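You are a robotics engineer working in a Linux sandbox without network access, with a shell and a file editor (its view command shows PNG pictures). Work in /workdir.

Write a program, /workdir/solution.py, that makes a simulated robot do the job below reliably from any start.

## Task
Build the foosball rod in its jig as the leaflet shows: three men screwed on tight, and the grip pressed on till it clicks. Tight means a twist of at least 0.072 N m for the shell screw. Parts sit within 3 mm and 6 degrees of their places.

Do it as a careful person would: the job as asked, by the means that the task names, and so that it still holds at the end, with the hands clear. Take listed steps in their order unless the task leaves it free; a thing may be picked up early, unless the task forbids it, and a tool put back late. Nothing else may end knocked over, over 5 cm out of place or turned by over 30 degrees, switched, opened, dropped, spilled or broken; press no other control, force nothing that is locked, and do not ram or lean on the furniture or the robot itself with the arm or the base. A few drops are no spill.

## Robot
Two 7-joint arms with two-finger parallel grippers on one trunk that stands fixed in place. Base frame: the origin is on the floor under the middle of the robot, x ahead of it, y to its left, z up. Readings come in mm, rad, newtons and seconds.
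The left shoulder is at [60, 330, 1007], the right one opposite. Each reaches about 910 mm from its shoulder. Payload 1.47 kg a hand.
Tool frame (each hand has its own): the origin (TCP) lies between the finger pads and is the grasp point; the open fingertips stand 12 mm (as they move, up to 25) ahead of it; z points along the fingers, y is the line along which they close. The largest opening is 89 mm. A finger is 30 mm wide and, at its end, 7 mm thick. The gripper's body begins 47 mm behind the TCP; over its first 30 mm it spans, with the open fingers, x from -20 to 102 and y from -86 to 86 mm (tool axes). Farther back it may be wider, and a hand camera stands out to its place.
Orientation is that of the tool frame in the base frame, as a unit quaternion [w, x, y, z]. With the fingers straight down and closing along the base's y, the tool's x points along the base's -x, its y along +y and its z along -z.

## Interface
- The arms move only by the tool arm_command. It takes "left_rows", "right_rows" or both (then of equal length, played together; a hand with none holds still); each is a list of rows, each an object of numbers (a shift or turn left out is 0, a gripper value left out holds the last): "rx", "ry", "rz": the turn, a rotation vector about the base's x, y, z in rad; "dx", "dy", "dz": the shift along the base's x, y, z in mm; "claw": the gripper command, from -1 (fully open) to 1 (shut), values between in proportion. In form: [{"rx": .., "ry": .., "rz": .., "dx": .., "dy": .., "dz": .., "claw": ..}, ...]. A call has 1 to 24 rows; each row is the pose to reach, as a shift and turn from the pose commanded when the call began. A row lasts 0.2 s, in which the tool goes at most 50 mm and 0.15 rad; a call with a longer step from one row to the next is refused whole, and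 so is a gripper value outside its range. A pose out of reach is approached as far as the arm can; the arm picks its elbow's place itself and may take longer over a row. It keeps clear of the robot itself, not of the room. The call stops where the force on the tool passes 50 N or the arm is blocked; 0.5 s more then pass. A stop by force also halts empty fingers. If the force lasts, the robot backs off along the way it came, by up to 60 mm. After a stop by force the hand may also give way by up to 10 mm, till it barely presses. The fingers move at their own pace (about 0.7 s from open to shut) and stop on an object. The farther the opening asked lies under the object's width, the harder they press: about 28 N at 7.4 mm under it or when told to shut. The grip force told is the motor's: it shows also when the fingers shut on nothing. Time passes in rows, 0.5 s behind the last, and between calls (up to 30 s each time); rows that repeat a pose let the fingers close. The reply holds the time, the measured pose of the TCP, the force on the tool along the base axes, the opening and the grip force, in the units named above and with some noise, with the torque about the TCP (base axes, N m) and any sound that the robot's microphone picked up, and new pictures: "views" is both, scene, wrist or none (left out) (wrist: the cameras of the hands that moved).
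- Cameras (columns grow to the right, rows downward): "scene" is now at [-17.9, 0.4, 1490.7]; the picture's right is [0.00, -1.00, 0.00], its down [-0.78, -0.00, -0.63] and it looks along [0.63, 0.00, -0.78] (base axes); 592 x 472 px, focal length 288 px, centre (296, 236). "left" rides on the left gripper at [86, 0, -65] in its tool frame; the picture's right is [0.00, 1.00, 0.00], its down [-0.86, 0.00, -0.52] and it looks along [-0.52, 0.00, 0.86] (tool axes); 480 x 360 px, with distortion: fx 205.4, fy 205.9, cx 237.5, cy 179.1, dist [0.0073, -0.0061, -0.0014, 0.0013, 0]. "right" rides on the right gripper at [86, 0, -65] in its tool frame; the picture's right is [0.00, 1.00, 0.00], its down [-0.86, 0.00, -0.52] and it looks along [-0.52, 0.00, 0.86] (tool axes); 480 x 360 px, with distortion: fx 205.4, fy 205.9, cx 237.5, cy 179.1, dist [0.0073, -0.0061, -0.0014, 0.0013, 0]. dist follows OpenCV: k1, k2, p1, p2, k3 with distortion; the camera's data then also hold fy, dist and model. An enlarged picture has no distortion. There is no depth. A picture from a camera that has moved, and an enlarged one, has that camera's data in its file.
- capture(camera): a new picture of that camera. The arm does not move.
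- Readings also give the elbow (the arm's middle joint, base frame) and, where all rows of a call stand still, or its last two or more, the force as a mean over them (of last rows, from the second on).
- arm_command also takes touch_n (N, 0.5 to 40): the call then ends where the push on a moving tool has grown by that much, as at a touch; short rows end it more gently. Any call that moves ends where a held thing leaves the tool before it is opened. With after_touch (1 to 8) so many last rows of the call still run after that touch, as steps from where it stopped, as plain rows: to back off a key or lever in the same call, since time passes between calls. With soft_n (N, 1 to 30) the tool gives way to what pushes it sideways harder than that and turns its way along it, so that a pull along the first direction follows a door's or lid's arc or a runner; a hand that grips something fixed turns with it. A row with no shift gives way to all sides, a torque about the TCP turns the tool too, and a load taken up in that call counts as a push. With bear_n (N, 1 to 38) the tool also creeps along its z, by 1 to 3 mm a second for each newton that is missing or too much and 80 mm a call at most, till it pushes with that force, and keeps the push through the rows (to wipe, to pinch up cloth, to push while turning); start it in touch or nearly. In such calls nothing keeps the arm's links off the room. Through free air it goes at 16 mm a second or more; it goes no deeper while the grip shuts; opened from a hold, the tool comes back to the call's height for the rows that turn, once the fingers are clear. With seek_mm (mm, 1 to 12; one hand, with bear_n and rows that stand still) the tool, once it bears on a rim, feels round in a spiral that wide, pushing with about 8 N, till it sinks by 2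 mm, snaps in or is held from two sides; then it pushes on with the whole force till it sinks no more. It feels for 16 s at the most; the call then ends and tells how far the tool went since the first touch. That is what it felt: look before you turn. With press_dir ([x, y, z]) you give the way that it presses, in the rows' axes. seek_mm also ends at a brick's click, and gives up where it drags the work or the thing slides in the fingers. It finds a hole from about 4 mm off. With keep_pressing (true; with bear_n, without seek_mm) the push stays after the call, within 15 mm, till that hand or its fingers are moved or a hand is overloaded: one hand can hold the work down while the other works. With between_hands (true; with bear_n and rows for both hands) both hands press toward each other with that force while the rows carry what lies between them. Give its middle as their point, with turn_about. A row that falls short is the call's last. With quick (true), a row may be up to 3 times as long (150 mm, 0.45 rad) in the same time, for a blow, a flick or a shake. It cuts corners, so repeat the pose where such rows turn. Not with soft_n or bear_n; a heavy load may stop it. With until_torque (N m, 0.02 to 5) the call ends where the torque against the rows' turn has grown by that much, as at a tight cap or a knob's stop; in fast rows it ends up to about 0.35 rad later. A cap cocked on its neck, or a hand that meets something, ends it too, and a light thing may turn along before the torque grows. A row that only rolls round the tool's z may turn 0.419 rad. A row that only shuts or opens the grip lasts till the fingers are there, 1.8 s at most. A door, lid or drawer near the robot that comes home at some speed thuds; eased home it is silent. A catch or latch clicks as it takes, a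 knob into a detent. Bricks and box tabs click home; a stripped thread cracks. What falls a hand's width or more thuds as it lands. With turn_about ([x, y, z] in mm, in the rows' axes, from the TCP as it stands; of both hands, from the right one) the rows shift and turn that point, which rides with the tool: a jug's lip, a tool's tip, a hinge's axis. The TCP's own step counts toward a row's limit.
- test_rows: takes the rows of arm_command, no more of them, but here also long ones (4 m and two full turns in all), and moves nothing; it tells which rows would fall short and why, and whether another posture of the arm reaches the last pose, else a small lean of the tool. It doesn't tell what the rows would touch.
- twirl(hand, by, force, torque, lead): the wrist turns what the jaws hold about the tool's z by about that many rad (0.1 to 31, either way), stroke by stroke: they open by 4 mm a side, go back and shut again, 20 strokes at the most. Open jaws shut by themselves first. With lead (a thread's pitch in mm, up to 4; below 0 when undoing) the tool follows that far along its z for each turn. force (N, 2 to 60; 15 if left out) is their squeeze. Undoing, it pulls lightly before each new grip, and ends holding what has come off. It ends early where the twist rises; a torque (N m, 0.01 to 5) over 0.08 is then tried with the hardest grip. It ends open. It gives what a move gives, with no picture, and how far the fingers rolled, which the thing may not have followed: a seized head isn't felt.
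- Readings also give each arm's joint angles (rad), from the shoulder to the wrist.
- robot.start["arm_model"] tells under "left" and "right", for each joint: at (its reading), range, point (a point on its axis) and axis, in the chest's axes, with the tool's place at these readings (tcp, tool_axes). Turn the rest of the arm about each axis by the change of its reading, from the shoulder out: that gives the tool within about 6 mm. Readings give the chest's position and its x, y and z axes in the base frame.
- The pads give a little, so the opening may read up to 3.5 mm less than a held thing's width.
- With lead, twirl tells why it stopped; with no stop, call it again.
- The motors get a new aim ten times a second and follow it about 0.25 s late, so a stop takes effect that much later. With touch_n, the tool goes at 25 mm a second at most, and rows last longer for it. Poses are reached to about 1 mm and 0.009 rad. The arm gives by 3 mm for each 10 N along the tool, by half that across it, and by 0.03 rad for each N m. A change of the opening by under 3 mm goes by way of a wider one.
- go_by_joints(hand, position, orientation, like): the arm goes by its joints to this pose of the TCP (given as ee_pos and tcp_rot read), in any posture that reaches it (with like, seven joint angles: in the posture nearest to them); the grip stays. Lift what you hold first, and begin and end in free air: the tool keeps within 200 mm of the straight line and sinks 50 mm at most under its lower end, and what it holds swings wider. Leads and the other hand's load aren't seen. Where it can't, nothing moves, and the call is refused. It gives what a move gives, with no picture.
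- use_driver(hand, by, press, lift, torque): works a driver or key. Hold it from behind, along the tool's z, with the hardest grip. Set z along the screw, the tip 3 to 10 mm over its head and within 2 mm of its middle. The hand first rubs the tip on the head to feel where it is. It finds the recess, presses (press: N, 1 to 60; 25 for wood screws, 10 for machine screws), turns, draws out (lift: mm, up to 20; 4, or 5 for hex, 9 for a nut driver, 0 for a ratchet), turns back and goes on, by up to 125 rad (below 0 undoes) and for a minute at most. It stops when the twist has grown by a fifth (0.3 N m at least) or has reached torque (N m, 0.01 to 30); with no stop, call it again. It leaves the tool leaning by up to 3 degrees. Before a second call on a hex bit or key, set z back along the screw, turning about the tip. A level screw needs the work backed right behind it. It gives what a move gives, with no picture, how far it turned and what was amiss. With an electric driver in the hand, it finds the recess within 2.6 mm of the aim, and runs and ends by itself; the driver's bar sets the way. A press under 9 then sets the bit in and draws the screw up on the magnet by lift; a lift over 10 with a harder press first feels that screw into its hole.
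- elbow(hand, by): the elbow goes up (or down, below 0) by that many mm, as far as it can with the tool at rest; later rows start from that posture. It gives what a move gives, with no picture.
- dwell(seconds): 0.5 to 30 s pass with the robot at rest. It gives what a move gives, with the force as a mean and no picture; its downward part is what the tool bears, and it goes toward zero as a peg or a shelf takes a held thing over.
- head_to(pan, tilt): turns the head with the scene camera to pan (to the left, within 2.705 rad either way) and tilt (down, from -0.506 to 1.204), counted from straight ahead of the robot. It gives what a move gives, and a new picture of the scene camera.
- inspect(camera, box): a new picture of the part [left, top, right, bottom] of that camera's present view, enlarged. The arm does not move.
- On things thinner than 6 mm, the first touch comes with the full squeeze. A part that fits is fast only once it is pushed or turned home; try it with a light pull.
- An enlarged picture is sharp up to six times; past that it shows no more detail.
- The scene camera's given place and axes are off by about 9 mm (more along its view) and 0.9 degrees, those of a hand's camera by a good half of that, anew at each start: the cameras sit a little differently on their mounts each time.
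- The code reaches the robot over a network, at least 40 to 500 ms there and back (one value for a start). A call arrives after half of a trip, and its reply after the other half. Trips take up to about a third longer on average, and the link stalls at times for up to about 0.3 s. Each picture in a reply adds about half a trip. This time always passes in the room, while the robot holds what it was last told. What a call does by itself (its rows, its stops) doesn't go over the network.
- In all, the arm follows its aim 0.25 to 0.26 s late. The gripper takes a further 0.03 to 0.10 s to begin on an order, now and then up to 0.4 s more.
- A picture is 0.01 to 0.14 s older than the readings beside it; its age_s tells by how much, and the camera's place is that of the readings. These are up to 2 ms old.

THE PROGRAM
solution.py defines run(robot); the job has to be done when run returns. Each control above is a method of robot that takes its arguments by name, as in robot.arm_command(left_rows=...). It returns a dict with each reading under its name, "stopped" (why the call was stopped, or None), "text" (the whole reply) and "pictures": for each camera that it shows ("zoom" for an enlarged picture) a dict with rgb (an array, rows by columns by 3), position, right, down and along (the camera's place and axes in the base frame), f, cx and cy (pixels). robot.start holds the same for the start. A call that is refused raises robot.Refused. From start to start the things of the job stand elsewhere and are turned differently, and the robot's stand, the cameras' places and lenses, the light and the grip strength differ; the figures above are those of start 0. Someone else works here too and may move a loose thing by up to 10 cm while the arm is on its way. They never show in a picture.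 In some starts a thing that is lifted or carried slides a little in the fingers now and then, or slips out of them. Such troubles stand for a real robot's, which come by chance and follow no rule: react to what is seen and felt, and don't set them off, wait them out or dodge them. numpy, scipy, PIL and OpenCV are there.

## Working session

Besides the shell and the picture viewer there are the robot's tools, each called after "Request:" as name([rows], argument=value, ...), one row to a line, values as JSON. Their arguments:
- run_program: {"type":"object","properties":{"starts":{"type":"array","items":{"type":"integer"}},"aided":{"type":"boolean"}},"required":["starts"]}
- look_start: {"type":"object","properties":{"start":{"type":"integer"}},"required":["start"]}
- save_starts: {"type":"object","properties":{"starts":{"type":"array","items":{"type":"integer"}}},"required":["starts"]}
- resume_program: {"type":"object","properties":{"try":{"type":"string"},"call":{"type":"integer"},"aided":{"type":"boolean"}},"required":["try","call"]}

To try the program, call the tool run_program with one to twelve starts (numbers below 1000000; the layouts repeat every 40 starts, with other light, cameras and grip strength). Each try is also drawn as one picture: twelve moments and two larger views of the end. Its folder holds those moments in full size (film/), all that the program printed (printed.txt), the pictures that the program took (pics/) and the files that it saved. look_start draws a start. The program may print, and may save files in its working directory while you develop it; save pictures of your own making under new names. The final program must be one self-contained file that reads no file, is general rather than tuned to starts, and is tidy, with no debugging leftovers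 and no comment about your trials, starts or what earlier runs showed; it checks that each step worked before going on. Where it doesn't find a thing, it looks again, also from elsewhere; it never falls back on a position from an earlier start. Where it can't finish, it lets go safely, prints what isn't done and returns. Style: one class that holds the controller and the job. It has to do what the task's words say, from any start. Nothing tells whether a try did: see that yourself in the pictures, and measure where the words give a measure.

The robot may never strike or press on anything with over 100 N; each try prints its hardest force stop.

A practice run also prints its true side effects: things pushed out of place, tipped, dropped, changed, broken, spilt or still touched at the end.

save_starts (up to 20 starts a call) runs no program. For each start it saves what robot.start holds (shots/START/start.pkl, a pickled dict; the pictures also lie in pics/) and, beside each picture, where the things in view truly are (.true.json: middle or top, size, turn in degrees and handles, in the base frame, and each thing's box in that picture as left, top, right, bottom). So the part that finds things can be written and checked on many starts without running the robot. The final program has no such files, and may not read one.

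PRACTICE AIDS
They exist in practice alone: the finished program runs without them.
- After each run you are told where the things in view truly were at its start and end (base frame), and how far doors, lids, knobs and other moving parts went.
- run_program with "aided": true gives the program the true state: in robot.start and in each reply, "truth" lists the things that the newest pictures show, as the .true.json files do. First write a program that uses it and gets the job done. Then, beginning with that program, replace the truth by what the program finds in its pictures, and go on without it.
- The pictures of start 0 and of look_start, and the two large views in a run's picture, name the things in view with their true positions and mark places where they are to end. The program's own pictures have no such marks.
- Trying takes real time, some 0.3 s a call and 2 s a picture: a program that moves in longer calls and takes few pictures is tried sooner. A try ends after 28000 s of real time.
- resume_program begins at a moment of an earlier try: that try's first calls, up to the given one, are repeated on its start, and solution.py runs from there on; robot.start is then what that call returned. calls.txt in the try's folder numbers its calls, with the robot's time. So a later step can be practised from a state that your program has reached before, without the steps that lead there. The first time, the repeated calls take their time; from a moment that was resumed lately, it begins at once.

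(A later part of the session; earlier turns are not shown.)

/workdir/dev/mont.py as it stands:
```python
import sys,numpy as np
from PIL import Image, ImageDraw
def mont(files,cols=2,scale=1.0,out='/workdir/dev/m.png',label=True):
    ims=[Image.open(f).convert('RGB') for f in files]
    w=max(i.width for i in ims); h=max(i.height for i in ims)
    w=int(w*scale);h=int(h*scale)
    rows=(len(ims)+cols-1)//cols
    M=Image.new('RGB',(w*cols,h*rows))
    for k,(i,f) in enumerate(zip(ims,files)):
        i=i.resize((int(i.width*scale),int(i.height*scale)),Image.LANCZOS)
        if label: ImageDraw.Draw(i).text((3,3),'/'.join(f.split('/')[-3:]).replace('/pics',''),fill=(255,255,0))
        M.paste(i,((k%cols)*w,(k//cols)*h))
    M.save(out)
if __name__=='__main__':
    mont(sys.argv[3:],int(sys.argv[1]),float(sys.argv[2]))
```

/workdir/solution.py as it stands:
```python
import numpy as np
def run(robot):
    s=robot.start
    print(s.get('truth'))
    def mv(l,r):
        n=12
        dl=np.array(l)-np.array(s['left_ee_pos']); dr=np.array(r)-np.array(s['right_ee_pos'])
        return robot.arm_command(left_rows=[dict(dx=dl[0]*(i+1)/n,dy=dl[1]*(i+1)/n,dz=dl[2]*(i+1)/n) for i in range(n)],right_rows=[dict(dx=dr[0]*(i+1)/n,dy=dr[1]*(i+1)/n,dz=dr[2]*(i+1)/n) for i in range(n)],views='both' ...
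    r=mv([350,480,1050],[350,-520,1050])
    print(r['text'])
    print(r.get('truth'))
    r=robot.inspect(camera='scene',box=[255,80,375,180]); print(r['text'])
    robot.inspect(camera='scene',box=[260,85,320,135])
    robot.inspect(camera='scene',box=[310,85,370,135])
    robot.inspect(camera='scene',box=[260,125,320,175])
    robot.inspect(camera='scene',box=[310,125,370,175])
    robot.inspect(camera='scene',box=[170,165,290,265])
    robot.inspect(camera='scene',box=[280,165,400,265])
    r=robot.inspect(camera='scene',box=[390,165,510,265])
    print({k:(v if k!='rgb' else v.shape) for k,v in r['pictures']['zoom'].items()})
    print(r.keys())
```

View /workdir/dev/m1.png

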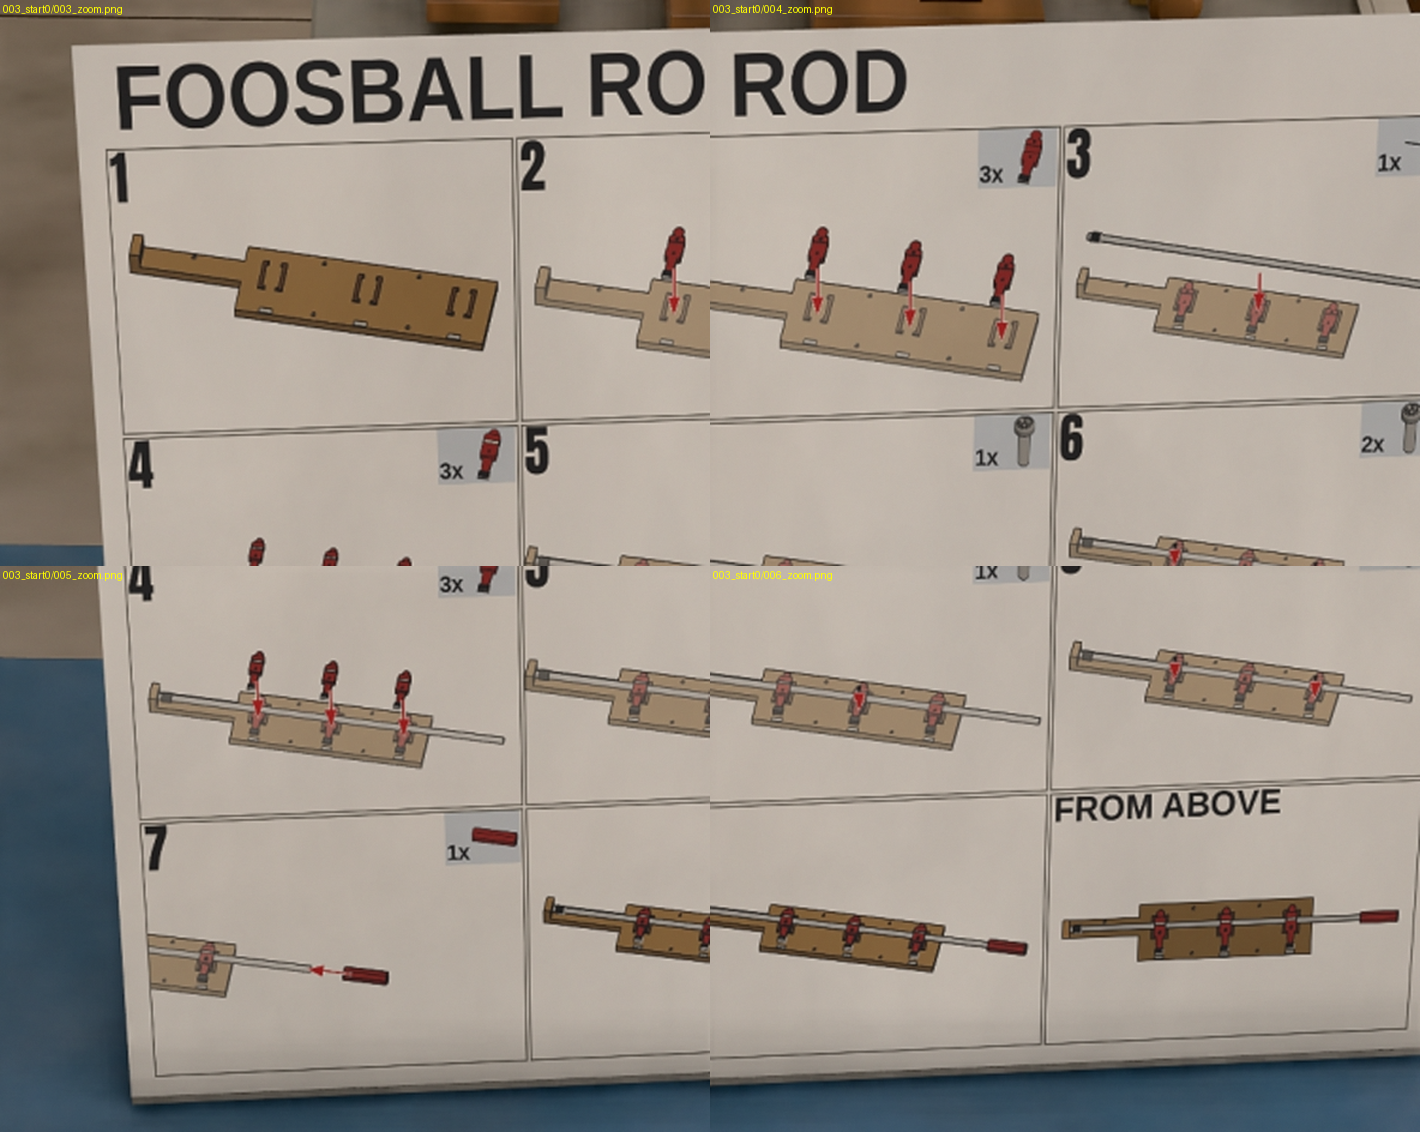

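View /workdir/dev/m.png

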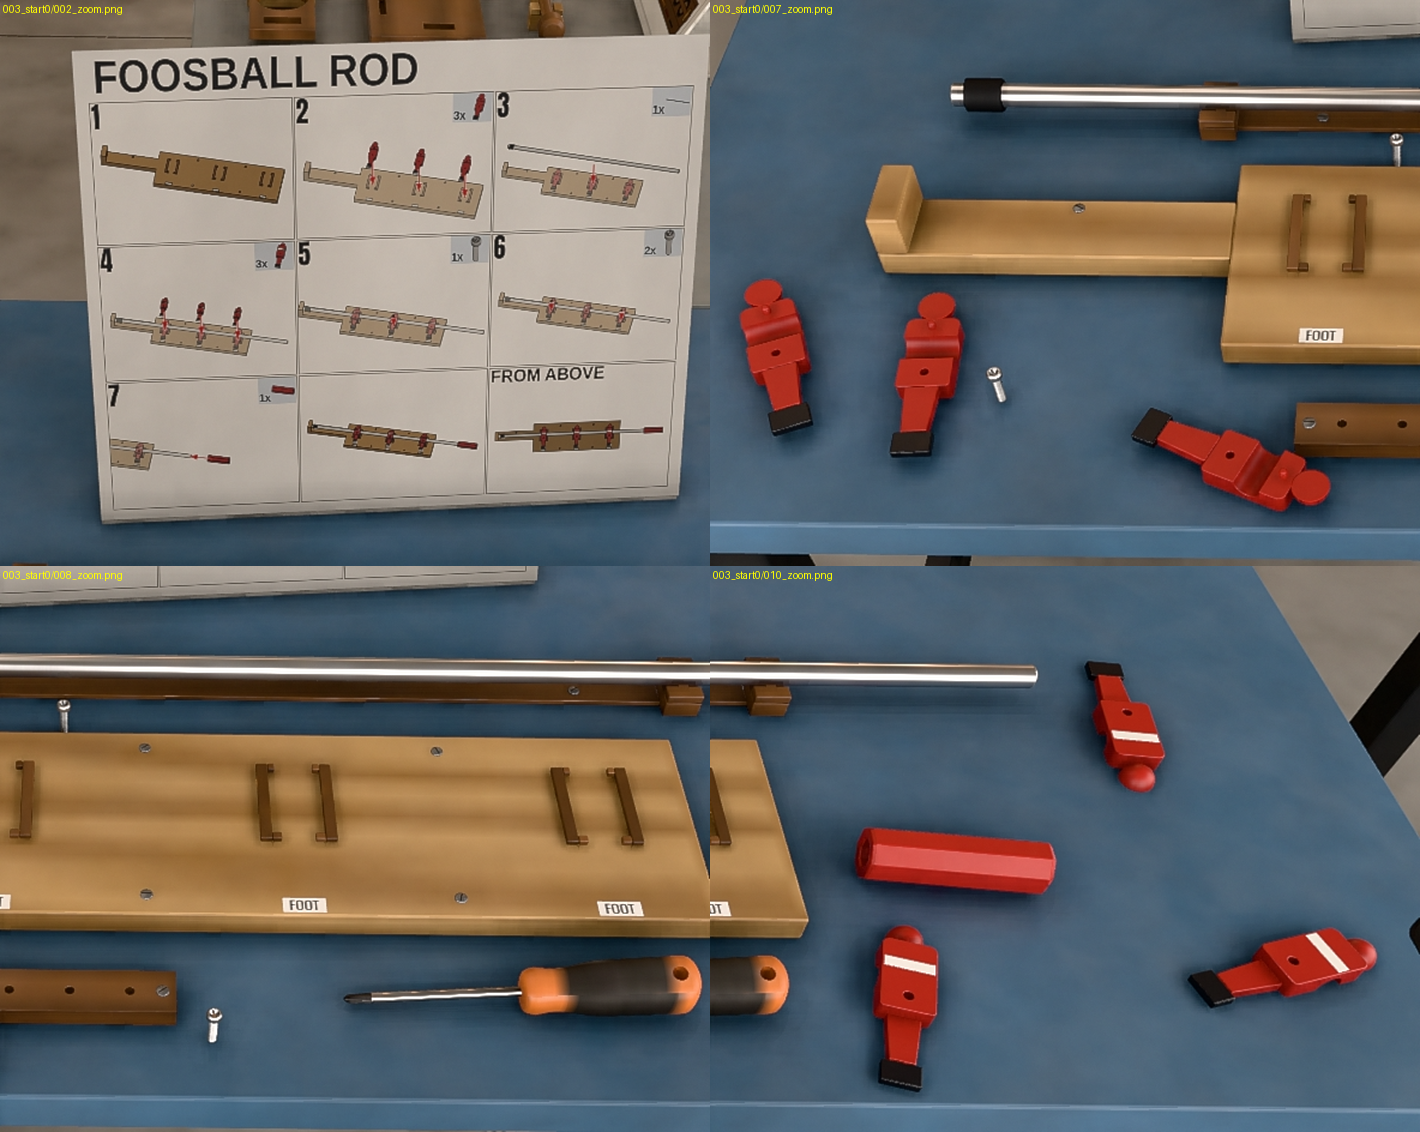

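```bash
cd /workdir; cat > dev/lay.py <<'E'
import json,glob,numpy as np
import matplotlib
E
python3 -c "import matplotlib; print(matplotlib.__version__)"; python3 - <<'E'
import json
for i in range(30):
    T={}
    for c in ['scene','left','right']:
        for t in json.load(open(f'/workdir/shots/{i}/pics/000_{c}.true.json'))['things']:
            T[(t['name'],tuple(t['centre']))]=t
    by={}
    for (n,c),t in sorted(T.items()):
        by.setdefault(n.split()[-2]+n.split()[-1][:2],[]).append(f"({c[0]:.0f},{c[1]:.0f},{c[2]:.0f};{t['yaw']:.0f}/{t['tilt']})")
    print(i,' '.join(k+':'+''.join(v) for k,v in by.items()))
E
```

```text
0 crosssc:(547,-252,755;92/0) backsh:(520,106,749;156/0)(581,294,749;-87/0)(594,386,749;-67/0) frontsh:(548,-428,746;-106/0)(576,-665,746;-164/0)(786,-638,746;83/0) rodgr:(649,-482,756;-26/90) shellsc:(519,-72,753;107/0)(569,248,753;-50/0)(771,18,753;-69/0) foosballro:(814,-130,760;180/90)
1 crosssc:(550,-284,755;83/0) backsh:(577,257,749;-89/0)(586,170,749;-87/0)(599,389,749;-100/0) frontsh:(554,-488,746;-166/0)(650,-542,746;-155/0)(712,-643,746;-88/0) rodgr:(745,-459,756;-6/90) shellsc:(491,-288,753;4/0)(523,46,753;38/0)(763,228,753;118/0) foosballro:(814,-130,760;180/90)
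2 crosssc:(482,-206,755;94/0) backsh:(520,176,749;-88/0)(520,333,749;165/0)(525,234,749;-90/0) frontsh:(498,-425,746;111/0)(517,-523,746;95/0)(544,-645,746;-108/0) rodgr:(696,-493,756;-6/90) shellsc:(452,-46,753;-68/0)(462,-14,753;54/0)(727,-141,753;114/0) foosballro:(764,-130,760;-180/90)
3 crosssc:(395,-46,755;86/0) backsh:(426,368,749;-79/0)(431,494,749;-87/0)(439,429,749;-90/0) frontsh:(455,-221,746;84/0)(490,-439,746;70/0)(506,-308,746;-86/0) rodgr:(736,-293,756;-34/90) shellsc:(382,101,753;-129/0)(396,-173,753;-160/0)(471,573,753;25/0) foosballro:(664,70,760;180/90)
4 crosssc:(436,-81,755;79/0) backsh:(455,278,749;29/0)(483,510,749;-120/0)(490,384,749;94/0) frontsh:(467,-416,746;-128/0)(488,-303,746;95/0)(591,-598,746;38/0) rodgr:(604,-357,756;-16/90) shellsc:(386,357,753;153/0)(398,109,753;54/0)(672,205,753;4/0) foosballro:(714,-30,760;180/90)
5 crosssc:(419,-63,755;86/0) backsh:(448,493,749;-171/0)(462,377,749;-85/0)(479,302,749;-77/0) frontsh:(467,-282,746;-96/0)(476,-361,746;-106/0)(598,-516,746;-168/0) rodgr:(604,-340,756;-38/90) shellsc:(390,252,753;40/0)(680,323,753;-31/0)(760,53,753;-148/0) foosballro:(714,20,760;-180/90)
6 crosssc:(512,-173,755;88/0) backsh:(517,341,749;-79/0)(536,265,749;-78/0)(540,484,749;-67/0) frontsh:(521,-427,746;-77/0)(581,-327,746;-100/0)(621,-566,746;148/0) rodgr:(673,-430,756;-42/90) shellsc:(485,15,753;60/0)(500,207,753;56/0)(721,-27,753;-52/0) foosballro:(764,-30,760;180/90)
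7 crosssc:(523,-122,755;91/0) backsh:(569,549,749;-54/0)(577,336,749;117/0)(592,430,749;-86/0) frontsh:(538,-307,746;153/0)(628,-480,746;-86/0)(648,-328,746;147/0) rodgr:(757,-363,756;-24/90) shellsc:(498,448,753;-153/0)(515,238,753;-63/0)(529,45,753;141/0) foosballro:(814,20,760;180/90)
8 crosssc:(490,-221,755;86/0) backsh:(530,282,749;-92/0)(542,405,749;-74/0)(558,194,749;-57/0) frontsh:(505,-579,746;-18/0)(536,-371,746;-98/0)(612,-479,746;33/0) rodgr:(708,-412,756;-21/90) shellsc:(464,31,753;2/0)(479,242,753;-56/0)(525,79,753;13/0) foosballro:(764,-80,760;-180/90)
9 crosssc:(434,-132,755;92/0) backsh:(468,299,749;-78/0)(492,207,749;-112/0)(538,420,749;105/0) frontsh:(468,-481,746;-107/0)(471,-372,747;-111/0)(549,-643,746;-127/0) rodgr:(603,-493,756;-21/90) shellsc:(412,102,753;-39/0)(480,-14,753;36/0)(754,141,753;104/0) foosballro:(714,-80,760;180/90)
10 crosssc:(496,-160,755;88/0) backsh:(480,423,749;171/0)(517,210,749;-89/0)(526,298,749;-101/0) frontsh:(511,-603,746;-88/0)(528,-378,746;-108/0)(565,-518,746;-108/0) rodgr:(693,-436,756;-38/90) shellsc:(443,80,753;112/0)(703,227,753;1/0) foosballro:(764,-80,760;-180/90)
11 crosssc:(538,-62,755;85/0) backsh:(547,508,749;-162/0)(570,345,749;36/0)(765,360,749;178/0) frontsh:(500,-341,746;-3/0)(697,-492,746;67/0)(711,-269,746;-88/0) rodgr:(642,-360,756;-51/90) shellsc:(491,-95,753;-135/0)(492,-56,753;10/0)(565,140,753;-152/0) foosballro:(814,20,760;180/90)
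12 crosssc:(438,-163,755;79/0) backsh:(477,246,749;-75/0)(486,333,749;-93/0)(493,506,749;-155/0) frontsh:(465,-417,746;-102/0)(518,-325,746;-97/0)(551,-539,746;-78/0) rodgr:(651,-371,756;-24/90) shellsc:(386,160,753;85/0)(402,335,753;-47/0)(465,156,753;27/0) foosballro:(714,-30,760;180/90)
13 crosssc:(377,-147,755;90/0) backsh:(408,269,749;-83/0)(428,428,749;-77/0)(440,356,749;-95/0) frontsh:(425,-500,746;12/0)(442,-348,746;94/0)(567,-557,746;-85/0) rodgr:(592,-370,756;-36/90) shellsc:(365,116,753;163/0)(420,-37,753;-55/0)(703,132,753;113/0) foosballro:(664,-30,760;-180/90)
14 crosssc:(556,-68,755;90/0) backsh:(566,448,749;-86/0)(589,344,749;8/0)(624,548,749;-114/0) frontsh:(559,-262,746;-96/0)(570,-335,746;108/0)(662,-472,746;-52/0) rodgr:(755,-379,756;-24/90) shellsc:(510,273,753;12/0)(511,179,753;100/0)(517,35,753;103/0) foosballro:(814,20,760;180/90)
15 crosssc:(558,-172,755;86/0) backsh:(567,400,749;24/0)(575,291,749;-83/0)(589,222,749;-94/0) frontsh:(544,-449,746;90/0)(569,-537,746;131/0)(612,-368,746;-97/0) rodgr:(669,-505,756;-22/90) shellsc:(501,424,753;172/0)(512,-100,753;86/0)(515,107,753;34/0) foosballro:(814,-80,760;180/90)
16 crosssc:(421,-231,755;87/0) backsh:(472,228,749;-74/0)(478,303,749;-89/0)(491,427,749;97/0) frontsh:(448,-523,746;-148/0)(475,-383,746;-77/0)(622,-563,746;-160/0) rodgr:(614,-421,756;-26/90) shellsc:(409,5,753;90/0)(424,-47,753;161/0)(447,131,753;-123/0) foosballro:(714,-80,760;180/90)
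17 crosssc:(445,-28,755;99/0) backsh:(450,517,749;-60/0)(476,292,749;120/0)(484,392,749;-106/0) frontsh:(429,-464,746;-170/0)(518,-305,746;-93/0)(572,-433,746;150/0) rodgr:(784,-352,756;-5/90) shellsc:(419,187,753;-169/0)(675,168,753;114/0)(679,-72,753;115/0) foosballro:(714,20,760;180/90)
18 crosssc:(526,-130,755;86/0) backsh:(539,262,749;124/0)(570,426,749;-70/0)(617,544,749;168/0) frontsh:(559,-371,746;-175/0)(583,-274,746;-87/0)(694,-431,746;-106/0) rodgr:(729,-308,756;-3/90) shellsc:(497,74,753;65/0)(576,13,753;-142/0) foosballro:(814,20,760;-180/90)
19 crosssc:(517,-87,755;89/0) backsh:(570,472,749;36/0)(587,332,749;-109/0)(762,382,749;-177/0) frontsh:(565,-462,746;98/0)(574,-357,746;-74/0)(615,-266,746;-71/0) rodgr:(735,-384,756;-37/90) shellsc:(520,274,753;-21/0)(584,110,753;-128/0)(750,471,753;-86/0) foosballro:(814,20,760;180/90)
20 crosssc:(441,-97,755;87/0) backsh:(470,253,749;109/0)(480,332,749;-92/0)(504,463,749;139/0) frontsh:(514,-342,746;-83/0)(516,-405,746;-85/0)(533,-526,746;-115/0) rodgr:(653,-404,756;-15/90) shellsc:(391,-203,753;55/0)(437,373,753;-123/0)(760,221,753;-5/0) foosballro:(714,-30,760;-180/90)
21 crosssc:(511,-217,755;89/0) backsh:(492,119,749;-137/0)(536,258,749;-81/0)(549,420,749;132/0) frontsh:(550,-436,746;-97/0)(619,-529,746;117/0)(631,-652,746;16/0) rodgr:(816,-374,756;-27/90) shellsc:(453,0,753;-75/0)(457,-168,753;68/0)(458,-260,753;17/0) foosballro:(764,-130,760;180/90)
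22 crosssc:(396,-213,755;97/0) backsh:(414,166,749;-57/0)(430,272,749;97/0)(528,389,749;-104/0) frontsh:(417,-469,746;-161/0)(460,-627,746;24/0)(593,-496,746;19/0) rodgr:(517,-469,756;-15/90) shellsc:(362,69,753;165/0)(373,-39,753;45/0)(618,-183,753;-88/0) foosballro:(664,-130,760;180/90)
23 crosssc:(480,-221,755;91/0) backsh:(489,419,749;116/0)(509,278,749;-83/0)(583,388,749;178/0) frontsh:(512,-388,746;-93/0)(558,-568,746;16/0)(559,-456,746;-77/0) rodgr:(689,-477,756;-3/90) shellsc:(511,129,753;104/0)(578,218,753;29/0)(703,232,753;-124/0) foosballro:(764,-80,760;180/90)
24 crosssc:(490,-119,755;98/0) backsh:(466,249,749;4/0)(524,291,749;6/0)(566,498,749;-174/0) frontsh:(513,-402,746;-116/0)(523,-317,746;-92/0)(602,-580,746;-134/0) rodgr:(702,-416,756;-1/90) shellsc:(494,443,753;162/0)(518,197,753;15/0)(711,267,753;-162/0) foosballro:(764,-30,760;180/90)
25 crosssc:(446,-31,755;88/0) backsh:(460,331,749;-29/0)(475,426,749;-89/0)(478,555,749;138/0) frontsh:(479,-389,746;-81/0)(520,-236,746;-102/0)(543,-480,746;-100/0) rodgr:(583,-338,756;-13/90) shellsc:(436,98,753;-90/0)(486,467,753;99/0)(677,43,753;156/0) foosballro:(714,70,760;180/90)
26 crosssc:(390,-204,755;99/0) backsh:(416,150,749;-63/0)(431,232,749;-92/0)(460,343,749;38/0) frontsh:(405,-438,746;-92/0)(500,-664,746;-79/0)(537,-504,746;1/0) rodgr:(608,-533,756;-17/90) shellsc:(368,85,753;30/0)(376,-13,753;175/0)(717,-125,753;20/0) foosballro:(664,-130,760;180/90)
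27 crosssc:(534,-208,755;81/0) backsh:(572,211,749;-88/0)(587,269,749;-86/0)(629,395,749;177/0) frontsh:(564,-436,746;-51/0)(711,-407,746;-74/0)(722,-585,746;-1/0) rodgr:(885,-336,756;-14/90) shellsc:(496,148,753;106/0)(512,62,753;-93/0)(563,99,753;80/0) foosballro:(814,-80,760;180/90)
28 crosssc:(362,-91,755;89/0) backsh:(407,353,749;-94/0)(419,528,749;67/0)(433,430,749;-79/0) frontsh:(392,-346,746;155/0)(477,-490,746;93/0)(504,-329,746;-165/0) rodgr:(616,-370,756;-19/90) shellsc:(405,244,753;84/0)(420,22,753;122/0)(623,346,753;-157/0) foosballro:(664,20,760;180/90)
29 crosssc:(510,-17,755;92/0) backsh:(508,428,749;-84/0)(517,356,749;-90/0)(542,570,749;-18/0) frontsh:(536,-297,746;11/0)(651,-411,746;-75/0)(661,-217,746;-95/0) rodgr:(703,-305,756;-21/90) shellsc:(462,32,753;110/0)(513,269,753;49/0)(514,146,753;34/0) foosballro:(764,70,760;180/90)Traceback (most recent call last):
  File "<string>", line 1, in <module>
    import matplotlib; print(matplotlib.__version__)
    ^^^^^^^^^^^^^^^^^
ModuleNotFoundError: No module named 'matplotlib'
```

```bash
cd /workdir; sed -n 2,30p runs/003_start0/printed.txt | cut -c1-200
cat > dev/base.py <<'E'
import numpy as np, cv2, pickle, os
from scipy.spatial.transform import Rotation as Rot

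def qR(q): return Rot.from_quat([q[1],q[2],q[3],q[0]]).as_matrix()
def rv(v): return Rot.from_rotvec(v).as_matrix()
def Rz(a): return rv([0,0,np.radians(a)])
def Ry(a): return rv([0,np.radians(a),0])
def Rx(a): return rv([np.radians(a),0,0])
DOWN=np.diag([-1.,1,-1])
def ori(yaw=0,pitch=0,roll=0): return Rz(yaw)@DOWN@Ry(pitch)@Rx(roll)
CAM=np.array([86,0,-65.]); ALONG=np.array([-0.5163,0,0.8564])
class B:
    def __init__(s,robot):
        s.r=robot; s.st=dict(robot.start); s.log=[]; s.truth=robot.start.get('truth')
    def call(s,name,**k):
        o=getattr(s.r,name)(**k)
        s.st.update({a:b for a,b in o.items() if a!='pictures'})
        if o.get('stopped'): print('STOP',name,o['stopped'])
        s.last=o
        return o
    def pose(s,h): return np.array(s.st[h+'_ee_pos']),qR(s.st[h+'_tcp_rot'])
    def rows(s,h,p,R,step=45,ang=0.14,claw=None,hold=0):
        p0,R0=s.pose(h)
        d=np.array(p,float)-p0; w=Rot.from_matrix(R@R0.T).as_rotvec()
        n=max(1,int(np.ceil(max(np.linalg.norm(d)/step,np.linalg.norm(w)/ang))))
        return d,w,n
    def move(s,h,p,R=None,step=45,ang=0.14,claw=None,hold=0,**k):
        if R is None: R=s.pose(h)[1]
        while True:
            d,w,n=s.rows(h,p,R,step,ang)
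            m=min(n,24-hold)
            rows=[]
            for i in list(range(1,m+1))+[m]*(hold if m==n else 0):
                f=i/n
                r=dict(dx=d[0]*f,dy=d[1]*f,dz=d[2]*f,rx=w[0]*f,ry=w[1]*f,rz=w[2]*f)
                if claw is not None: r['claw']=claw
                rows.append({a:float(b) for a,b in r.items()})
            o=s.call('arm_command',**{h+'_rows':rows},**k)
            if m==n or o['stopped']: break
        e=np.linalg.norm(s.pose(h)[0]-p)
        if e>3: print('short',h,np.round(p),e,o['text'][:200])
        return o
    def rel(s,h,d,n=1,w=(0,0,0),claw=None,hold=0,**k):
        rows=[]
        for i in list(range(1,n+1))+[n]*hold:
            f=i/n
            r=dict(dx=d[0]*f,dy=d[1]*f,dz=d[2]*f,rx=w[0]*f,ry=w[1]*f,rz=w[2]*f)
            if claw is not None: r['claw']=claw
            rows.append({a:float(b) for a,b in r.items()})
        return s.call('arm_command',**{h+'_rows':rows},**k)
    def claw(s,h,c): return s.call('arm_command',**{h+'_rows':[dict(claw=float(c))]})
    def width(s,h,w): return s.claw(h,1-2*w/89)
    def look(s,h,target,R,dist):
        p=np.array(target)-R@(CAM+ALONG*dist)
        s.move(h,p,R)
    def snap(s,h,box=None,tag=''):
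        if box is None: o=s.call('capture',camera=h); pic=o['pictures'][h]
        else: o=s.call('inspect',camera=h,box=[float(b) for b in box]); pic=o['pictures']['zoom']
        pic=dict(pic); pic['tag']=tag; pic['cam']=h
        if h!='scene': pic['pose']=s.pose(h)
        s.log.append(pic); return pic
    def save(s,name='log.pkl'): pickle.dump(s.log,open(name,'wb'))
    def show(s,h,t=''):
        print(t,'t=%.1f'%s.st['time'],h,s.st[h+'_ee_pos'],'F',s.st[h+'_contact_force'],'T',s.st[h+'_ft_torque'],'w',s.st[h+'_gripper_width'],'g',s.st[h+'_grasp_force'],'q',s.st[h+'_joint angles'])
E
cat > dev/e1.py <<'E'
def run(robot):
    b=B(robot)
    print(os.getcwd())
    b.move('left',[400,450,1050],DOWN)
    h='right'
    # middle nest, from many sides
    T=[670,-110,760]
    for yaw,pitch,dist in [(0,0,240),(0,31,220),(-45,0,240),(-90,0,240),(-135,0,240),(-180,0,240),(-225,0,240),(-270,0,240),(-180,0,240),(-90,-20,240),(0,-25,240)]:
        b.look(h,T,ori(yaw,pitch),dist)
        b.show(h,str((yaw,pitch)))
        if b.last['stopped']: print(b.last['text'])
        b.snap(h,tag=(yaw,pitch)); b.snap(h,[178,134,298,224],tag=(yaw,pitch))
    print(b.last['text'])
    o=b.r.test_rows(right_rows=[dict(dx=100),dict(dx=600)]); print(o)
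    o=b.r.test_rows(right_rows=[dict(rz=1.0),dict(rz=2.0)]); print(o)
    o=b.r.test_rows(right_rows=[dict(rz=-1.0),dict(rz=-2.0)]); print(o)
    o=b.rel(h,[0,0,20]); print(o)
    b.save()
E
cat dev/base.py dev/e1.py > solution.py
```

```text
time: 3.2
left_ee_pos: [350.4, 480.2, 1051.2]
left_tcp_rot: [0.001, 0.001, 1.0, -0.001]
left_contact_force: [-0.7, -0.5, 0.0]
left_ft_torque: [-0.04, 0.01, 0.01]
left_gripper_width: 88.6
left_grasp_force: 0.0
left_joint angles: [0.859, -0.997, -0.827, 2.224, -0.668, 1.691, -2.913]
left_elbow: [-56.6, 527.3, 1196.3]
right_ee_pos: [349.5, -518.2, 1047.4]
right_tcp_rot: [0.001, 0.0, 1.0, 0.002]
right_contact_force: [-0.3, -0.6, 0.5]
right_ft_torque: [-0.04, -0.04, 0.0]
right_gripper_width: 88.8
right_grasp_force: 0.1
right_joint angles: [0.843, -1.004, -0.888, 2.18, -0.717, 1.698, -2.995]
right_elbow: [-65.0, -529.6, 1192.5]
left joints allow a turn about the tool's z of: [0.873, -6.283]
right joints allow a turn about the tool's z of: [6.283, -0.698]
chest position: [-0.1, 0.2, 1007.1]
chest axes: [[1.0, 0.0, 0.0], [0.0, 1.0, -0.0001], [0.0, 0.0001, 1.0]]
head pan, tilt: [0.005, 0.892]
[{'name': 'foosball man back shell', 'centre': [520.0, 106.0, 749.0], 'size': [32.0, 121.0, 18.0], 'yaw': 156.0, 'tilt': 0, 'foot_top_z': [740.0, 758.0]}, {'name': 'foosball man front shell', 'centre'
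4.72 times; it has an f, cx and cy of its own
{'position': array([-1.7900e+01,  4.0000e-01,  1.4907e+03]), 'right': array([ 0.0046, -1.    ,  0.    ]), 'down': array([-0.7781, -0.0035, -0.6281]), 'along': array([ 0.6281,  0.0029, -0.7781]), 'f': 
dict_keys(['stopped', 'text', '4.72 times; it has an f, cx and cy of its own', 'truth', 'pictures'])
```

Request:
run_program(starts=[0])

```text
start 0: the program ran to its end; ended at 49 s after 38 calls; force stops 0; side effects: none; picture: runs/004_start0/film.png
truly, at the start (base frame, mm): foosball man back shell middle [520.0, 106.0, 749.0], turned 156.0 degrees; foosball man front shell middle [576.0, -665.0, 746.0], turned -164.0 degrees; foosball man back shell middle [594.0, 386.0, 749.0], turned -67.0 degrees; foosball man front shell middle [548.0, -428.0, 746.0], turned -106.0 degrees; foosball man back shell middle [581.0, 294.0, 749.0], turned -87.0 degrees; foosball man front shell middle [786.0, -638.0, 746.0], turned 83.0 degrees; spare foosball rod middle [814.0, -130.0, 760.0], turned 180.0 degrees; shell screw middle [569.0, 248.0, 753.0], turned -50.0 degrees; shell screw middle [519.0, -72.0, 753.0], turned 107.0 degrees; shell screw middle [771.0, 18.0, 753.0], turned -69.0 degrees; rod grip middle [649.0, -482.0, 756.0], turned -26.0 degrees; cross screwdriver middle [547.0, -252.0, 755.0], turned 92.0 degrees
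truly, at the end (base frame, mm): foosball man back shell middle [520.0, 106.0, 749.0], turned 156.0 degrees; foosball man front shell middle [576.0, -665.0, 746.0], turned -164.0 degrees; foosball man back shell middle [594.0, 386.0, 749.0], turned -67.0 degrees; foosball man front shell middle [548.0, -428.0, 746.0], turned -106.0 degrees; foosball man back shell middle [581.0, 294.0, 749.0], turned -87.0 degrees; spare foosball rod middle [814.0, -130.0, 760.0], turned 180.0 degrees; shell screw middle [569.0, 248.0, 753.0], turned -50.0 degrees; shell screw middle [519.0, -72.0, 753.0], turned 107.0 degrees; shell screw middle [771.0, 18.0, 753.0], turned -69.0 degrees; rod grip middle [649.0, -482.0, 756.0], turned -26.0 degrees; cross screwdriver middle [547.0, -252.0, 755.0], turned 92.0 degrees; leaflet middle [1007.0, -106.0, 873.0], turned -85.0 degrees
; short by 331.0 mm and 0.0 rad; no clear posture reaches the last pose from here)', 'right hand would fall short': 'row 2 (row 2: the arm is stretched; short by 331.0 mm and 0.0 rad; no clear posture reaches the last pose from here)', 'pictures': {}}
{'stopped': None, 'text': 'right hand would fall short: row 2 (row 2: joint 7 at its end (1 is at the shoulder); short by 0.0 mm and 0.96 rad; another posture of the arm reaches the last pose)', 'right hand would fall short': 'row 2 (row 2: joint 7 at its end (1 is at the shoulder); short by 0.0 mm and 0.96 rad; another posture of the arm reaches the last pose)', 'pictures': {}}
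{'stopped': None, 'text': 'every row is in reach', 'every row is in reach': '', 'pictures': {}}
{'stopped': None, 'text': "time: 48.8\nleft_ee_pos: [401.8, 451.7, 1051.5]\nleft_tcp_rot: [0.0, 0.0, 1.0, 0.0]\nleft_contact_force: [0.2, 0.9, -0.2]\nleft_ft_torque: [-0.01, 0.0, -0.02]\nleft_gripper_width: 88.6\nleft_grasp_force: 0.1\nleft_joint angles: [0.932, -0.784, -0.892, 2.145, -0.581, 1.559, -2.922]\nleft_elbow: [-19.6, 504.7, 1236.8]\nright_ee_pos: [576.5, -110.1, 890.8]\nright_tcp_rot: [0.215, -0.003, 0.977, -0.004]\nright_contact_force: [-0.1, 0.4, -0.4]\nright_ft_torque: [0.02, 0.05, 0.0]\nright_gripper_width: 88.8\nright_grasp_force: 0.0\nright_joint angles: [0.75, 0.199, -0.328, 2.189, -0.325, 0.389, -2.428]\nright_elbow: [150.5, -270.5, 1283.8]\nright joints allow a turn about the tool's z of: [6.283, -0.698]\nchest position: [-0.1, 0.1, 1007.1]\nchest axes: [[1.0, 0.0, 0.0], [0.0, 1.0, 0.0], [0.0, 0.0, 1.0]]\nhead pan, tilt: [0.005, 0.892]", 'time': 48.8, 'left_ee_pos': [401.8, 451.7, 1051.5], 'left_tcp_rot': [0.0, 0.0, 1.0, 0.0], 'left_contact_force': [0.2, 0.9, -0.2], 'left_ft_torque': [-0.01, 0.0, -0.02], 'left_gripper_width': 88.6, 'left_grasp_force': 0.1, 'left_joint angles': [0.932, -0.784, -0.892, 2.145, -0.581, 1.559, -2.922], 'left_elbow': [-19.6, 504.7, 1236.8], 'right_ee_pos': [576.5, -110.1, 890.8], 'right_tcp_rot': [0.215, -0.003, 0.977, -0.004], 'right_contact_force': [-0.1, 0.4, -0.4], 'right_ft_torque': [0.02, 0.05, 0.0], 'right_gripper_width': 88.8, 'right_grasp_force': 0.0, 'right_joint angles': [0.75, 0.199, -0.328, 2.189, -0.325, 0.389, -2.428], 'right_elbow': [150.5, -270.5, 1283.8], "right joints allow a turn about the tool's z of": [6.283, -0.698], 'chest position': [-0.1, 0.1, 1007.1], 'chest axes': [[1.0, 0.0, 0.0], [0.0, 1.0, 0.0], [0.0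, 0.0, 1.0]], 'head pan, tilt': [0.005, 0.892], 'pictures': {}}
```

```bash
cd /workdir; ls runs/004_start0 runs/004_start0/pics | head -30; head -20 runs/004_start0/printed.txt | cut -c1-260; python3 dev/mont.py 4 0.75 $(ls runs/004_start0/pics/*_right.png | tail -11); cp dev/m.png dev/m1.png;  python3 dev/mont.py 4 0.75 $(ls runs/004_start0/pics/*_zoom.png)
```

```text
runs/004_start0:
calls.txt
film
film.png
log.pkl
pics
printed.txt
solution.py

runs/004_start0/pics:
000_left.json
000_left.png
000_right.json
000_right.png
000_scene.json
000_scene.png
003_right.json
003_right.png
005_zoom.json
005_zoom.png
007_right.json
007_right.png
008_zoom.json
008_zoom.png
011_right.json
011_right.png
012_zoom.json
012_zoom.png
014_right.json
014_right.png
/workdir/runs/004_start0
(0, 0) t=4.7 right [631.5, -109.5, 901.6] F [-0.1, -0.2, -0.5] T [0.01, -0.02, -0.01] w 88.8 g 0.1 q [0.613, 0.56, -0.319, 1.491, 0.187, 1.121, -2.883]
short right [ 710. -110.  880.] 44.27682849680234 time: 7.5
left_ee_pos: [402.0, 451.8, 1051.4]
left_tcp_rot: [0.0, 0.0, 1.0, 0.0]
left_contact_force: [0.1, 0.3, 0.4]
left_ft_torque: [-0.03, -0.02, 0.0]
left_gripper_width: 88.6
left_grasp_force: 0.1

(0, 31) t=7.5 right [667.4, -108.8, 892.3] F [1.0, 0.2, 0.0] T [0.0, 0.0, -0.02] w 88.8 g 0.1 q [0.394, 1.058, -0.232, 0.623, 0.269, 1.712, -2.882]
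(-45, 0) t=11.8 right [642.6, -83.8, 898.0] F [0.2, -1.0, 0.0] T [-0.02, 0.02, 0.02] w 88.8 g 0.0 q [0.724, 0.667, -0.461, 1.367, 0.302, 1.178, -2.122]
(-90, 0) t=15.4 right [670.0, -72.2, 901.2] F [0.1, -0.9, 0.1] T [-0.01, 0.01, 0.02] w 88.8 g 0.1 q [0.738, 0.822, -0.576, 1.14, 0.429, 1.295, -1.37]
(-135, 0) t=19.1 right [697.3, -82.8, 901.1] F [0.3, 0.0, -0.2] T [0.04, 0.0, 0.01] w 88.8 g 0.0 q [0.682, 0.946, -0.646, 0.948, 0.518, 1.382, -0.625]
(-180, 0) t=22.7 right [707.8, -110.8, 899.8] F [0.3, 0.6, 0.0] T [0.04, -0.03, 0.0] w 88.8 g 0.1 q [0.675, 0.997, -0.771, 0.913, 0.632, 1.433, 0.084]
(-225, 0) t=26.4 right [697.5, -136.8, 900.8] F [-0.7, -0.5, 0.9] T [-0.03, -0.01, 0.0] w 88.8 g 0.1 q [0.78, 0.956, -0.92, 1.093, 0.719, 1.395, 0.764]
(-270, 0) t=30.2 right [669.8, -147.8, 899.5] F [0.3, 0.5, 1.0] T [-0.02, 0.0, 0.02] w 88.8 g 0.1 q [0.939, 0.925, -1.077, 1.299, 0.796, 1.367, 1.463]
(-180, 0) t=35.0 right [707.1, -110.2, 901.2] F [0.6, 0.6, 1.1] T [0.01, 0.0, 0.02] w 88.8 g 0.1 q [0.672, 0.984, -0.752, 0.92, 0.613, 1.426, 0.094]
short right [670. -26. 879.] 54.59515015080989 time: 38.6
left_ee_pos: [401.8, 451.8, 1051.5]
```

View /workdir/dev/m1.png

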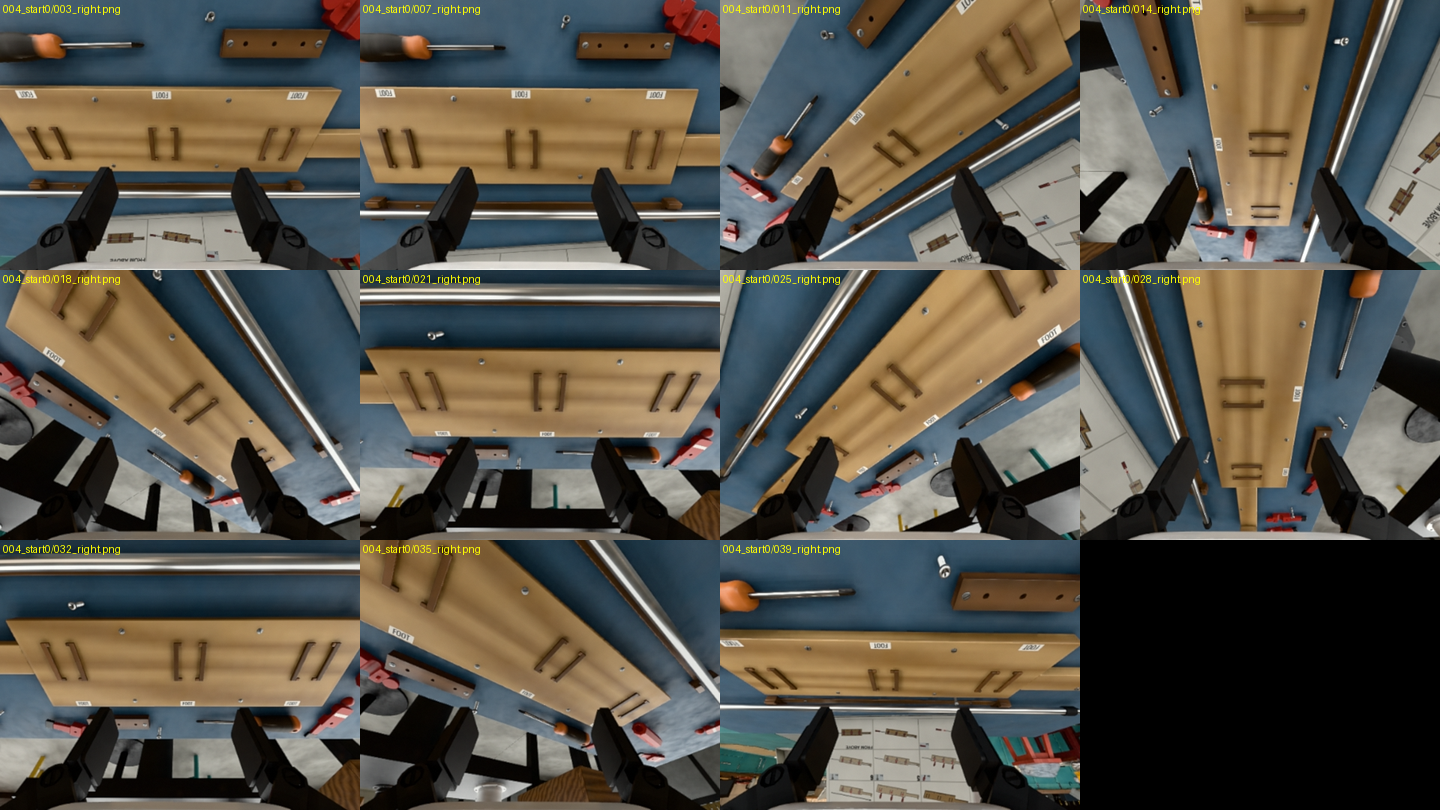

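View /workdir/dev/m.png

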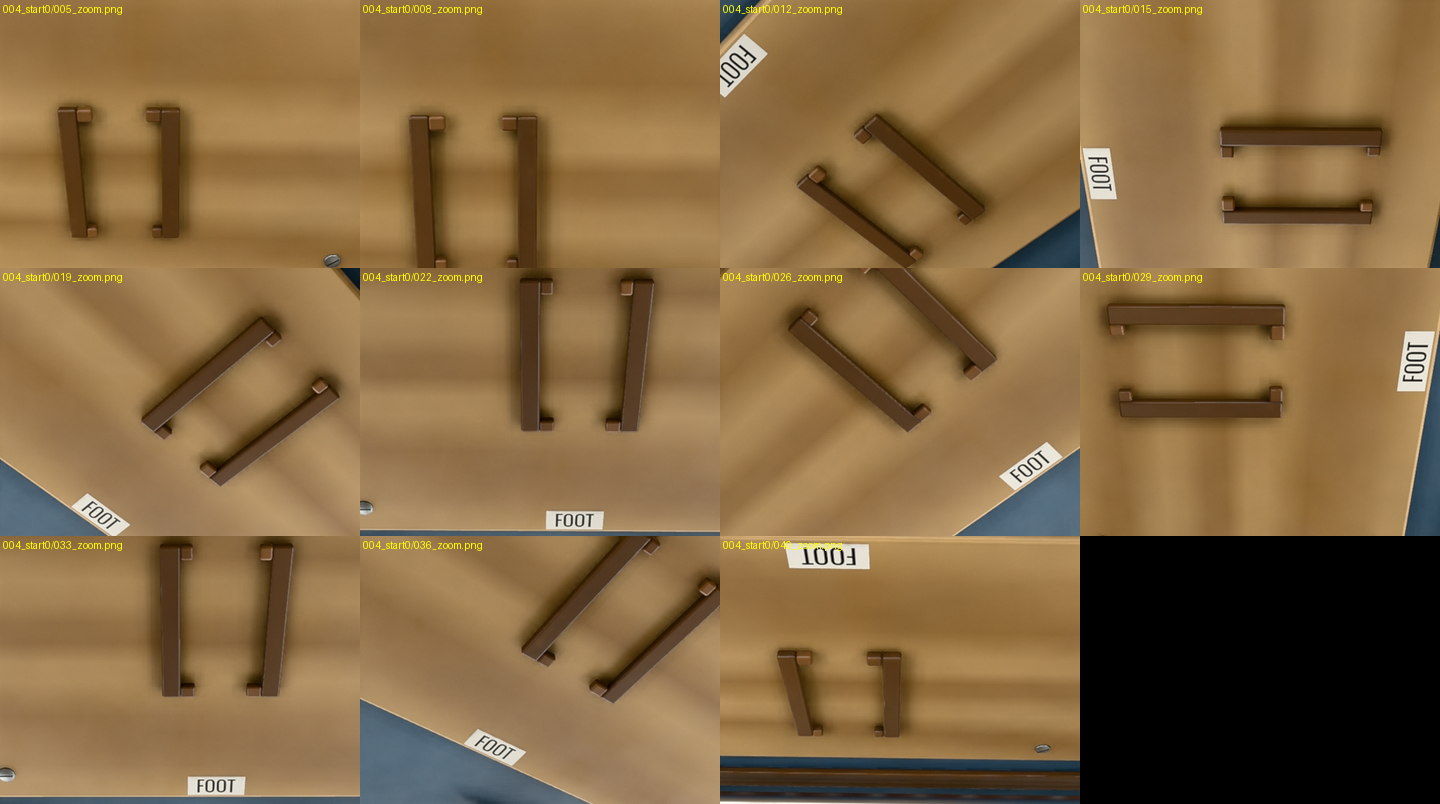

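```bash
cd /workdir; cat > dev/geo.py <<'E'
import numpy as np, cv2, pickle
from scipy.spatial.transform import Rotation as Rot
from scipy.optimize import least_squares
from PIL import Image
def rv(v): return Rot.from_rotvec(v).as_matrix()
class Cam:
    def __init__(s,pic,corr=np.zeros(6)):
        s.pic=pic; s.rgb=pic['rgb']
        s.R0=np.array([pic['right'],pic['down'],pic['along']]).T
        u,_,vt=np.linalg.svd(s.R0); s.R0=u@vt
        s.p0=np.array(pic['position'],float)
        s.f=np.array([pic['f'],pic.get('fy',pic['f'])]); s.c=np.array([pic['cx'],pic['cy']])
        s.dist=np.array(pic.get('dist',[0]*5),float)
        s.set(corr)
    def set(s,corr):
        s.R=s.R0@rv(corr[3:6]); s.p=s.p0+s.R0@corr[:3]; return s
    def proj(s,P):
        q=(np.asarray(P,float)-s.p)@s.R
        x=q[...,0]/q[...,2]; y=q[...,1]/q[...,2]
        k1,k2,p1,p2,k3=s.dist
        r2=x*x+y*y; g=1+k1*r2+k2*r2*r2
        xd=x*g+2*p1*x*y+p2*(r2+2*x*x); yd=y*g+p1*(r2+2*y*y)+2*p2*x*y
        return np.stack([xd,yd],-1)*s.f+s.c-OFF
    def ray(s,uv):
        d=(np.asarray(uv,float)+OFF-s.c)/s.f; x=d[...,0].copy(); y=d[...,1].copy()
        k1,k2,p1,p2,k3=s.dist
        for _ in range(5):
            r2=x*x+y*y; g=1+k1*r2+k2*r2*r2
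            x,y=(d[...,0]-2*p1*x*y-p2*(r2+2*x*x))/g,(d[...,1]-p1*(r2+2*y*y)-2*p2*x*y)/g
        return np.stack([x,y,np.ones_like(x)],-1)@s.R.T
    def hit(s,uv,z):
        r=s.ray(uv); return s.p+r*((z-s.p[2])/r[...,2])[...,None]
    def ortho(s,c,half,res,z,ex=(0,-1,0),ey=(-1,0,0)):
        nx,ny=int(half[0]/res),int(half[1]/res)
        u,v=np.meshgrid(np.arange(-nx,nx+1)*res,np.arange(-ny,ny+1)*res)
        P=np.array([c[0],c[1],z])+u[...,None]*np.array(ex)+v[...,None]*np.array(ey)
        uv=s.proj(P).astype(np.float32)
        return cv2.remap(s.rgb,uv[...,0],uv[...,1],cv2.INTER_CUBIC),P
OFF=0.5
E
cat > dev/a1.py <<'E'
from geo import *
L=pickle.load(open('/workdir/runs/004_start0/log.pkl','rb'))
for p in L[:2]: print({k:v for k,v in p.items() if k!='rgb'})
ims=[Cam(L[i]).ortho([650,-50],(480,200),0.7,760)[0] for i in (2,10)]
Image.fromarray(np.vstack(ims)).save('/workdir/dev/m.png')
E
cd dev; python3 a1.py; sed -n 20,80p ../runs/004_start0/printed.txt | grep '^(' | cut -c1-250
```

```text
{'position': array([ 545.9, -108.8,  966. ]), 'right': array([0.0013, 1.    , 0.0019]), 'down': array([ 0.8566, -0.0021,  0.5161]), 'along': array([ 5.161e-01,  8.000e-04, -8.566e-01]), 'f': 205.4, 'cx': 237.5, 'cy': 179.1, 'fy': 205.9, 'dist': array([ 0.0073, -0.0061, -0.0014,  0.0013,  0.    ]), 'model': 'radial', 'age_s': 0.104, 'tag': (0, 0), 'cam': 'right', 'pose': (array([ 631.5, -109.5,  901.6]), array([[-1.,  0.,  0.],
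       [ 0.,  1.,  0.],
       [ 0.,  0., -1.]]))}
{'position': array([ 545.9, -108.8,  966. ]), 'right': array([0.0013, 1.    , 0.0018]), 'down': array([ 0.8566, -0.0021,  0.516 ]), 'along': array([ 5.160e-01,  8.000e-04, -8.566e-01]), 'f': 819.9, 'cx': 238.2, 'cy': 179.3, 'age_s': 0.1, 'tag': (0, 0), 'cam': 'right', 'pose': (array([ 631.5, -109.5,  901.6]), array([[-1.,  0.,  0.],
       [ 0.,  1.,  0.],
       [ 0.,  0., -1.]]))}
(-90, -20) t=38.6 right [689.8, -75.6, 891.7] F [-1.0, -0.4, 0.3] T [0.01, -0.02, -0.02] w 88.8 g 0.0 q [0.532, 1.203, -0.564, 0.41, 0.412, 1.7, -0.335]
(0, -25) t=44.7 right [575.8, -109.5, 872.1] F [0.0, 0.2, -0.4] T [0.04, 0.0, -0.01] w 88.8 g 0.1 q [0.757, 0.237, -0.337, 2.203, -0.332, 0.337, -2.412]
```

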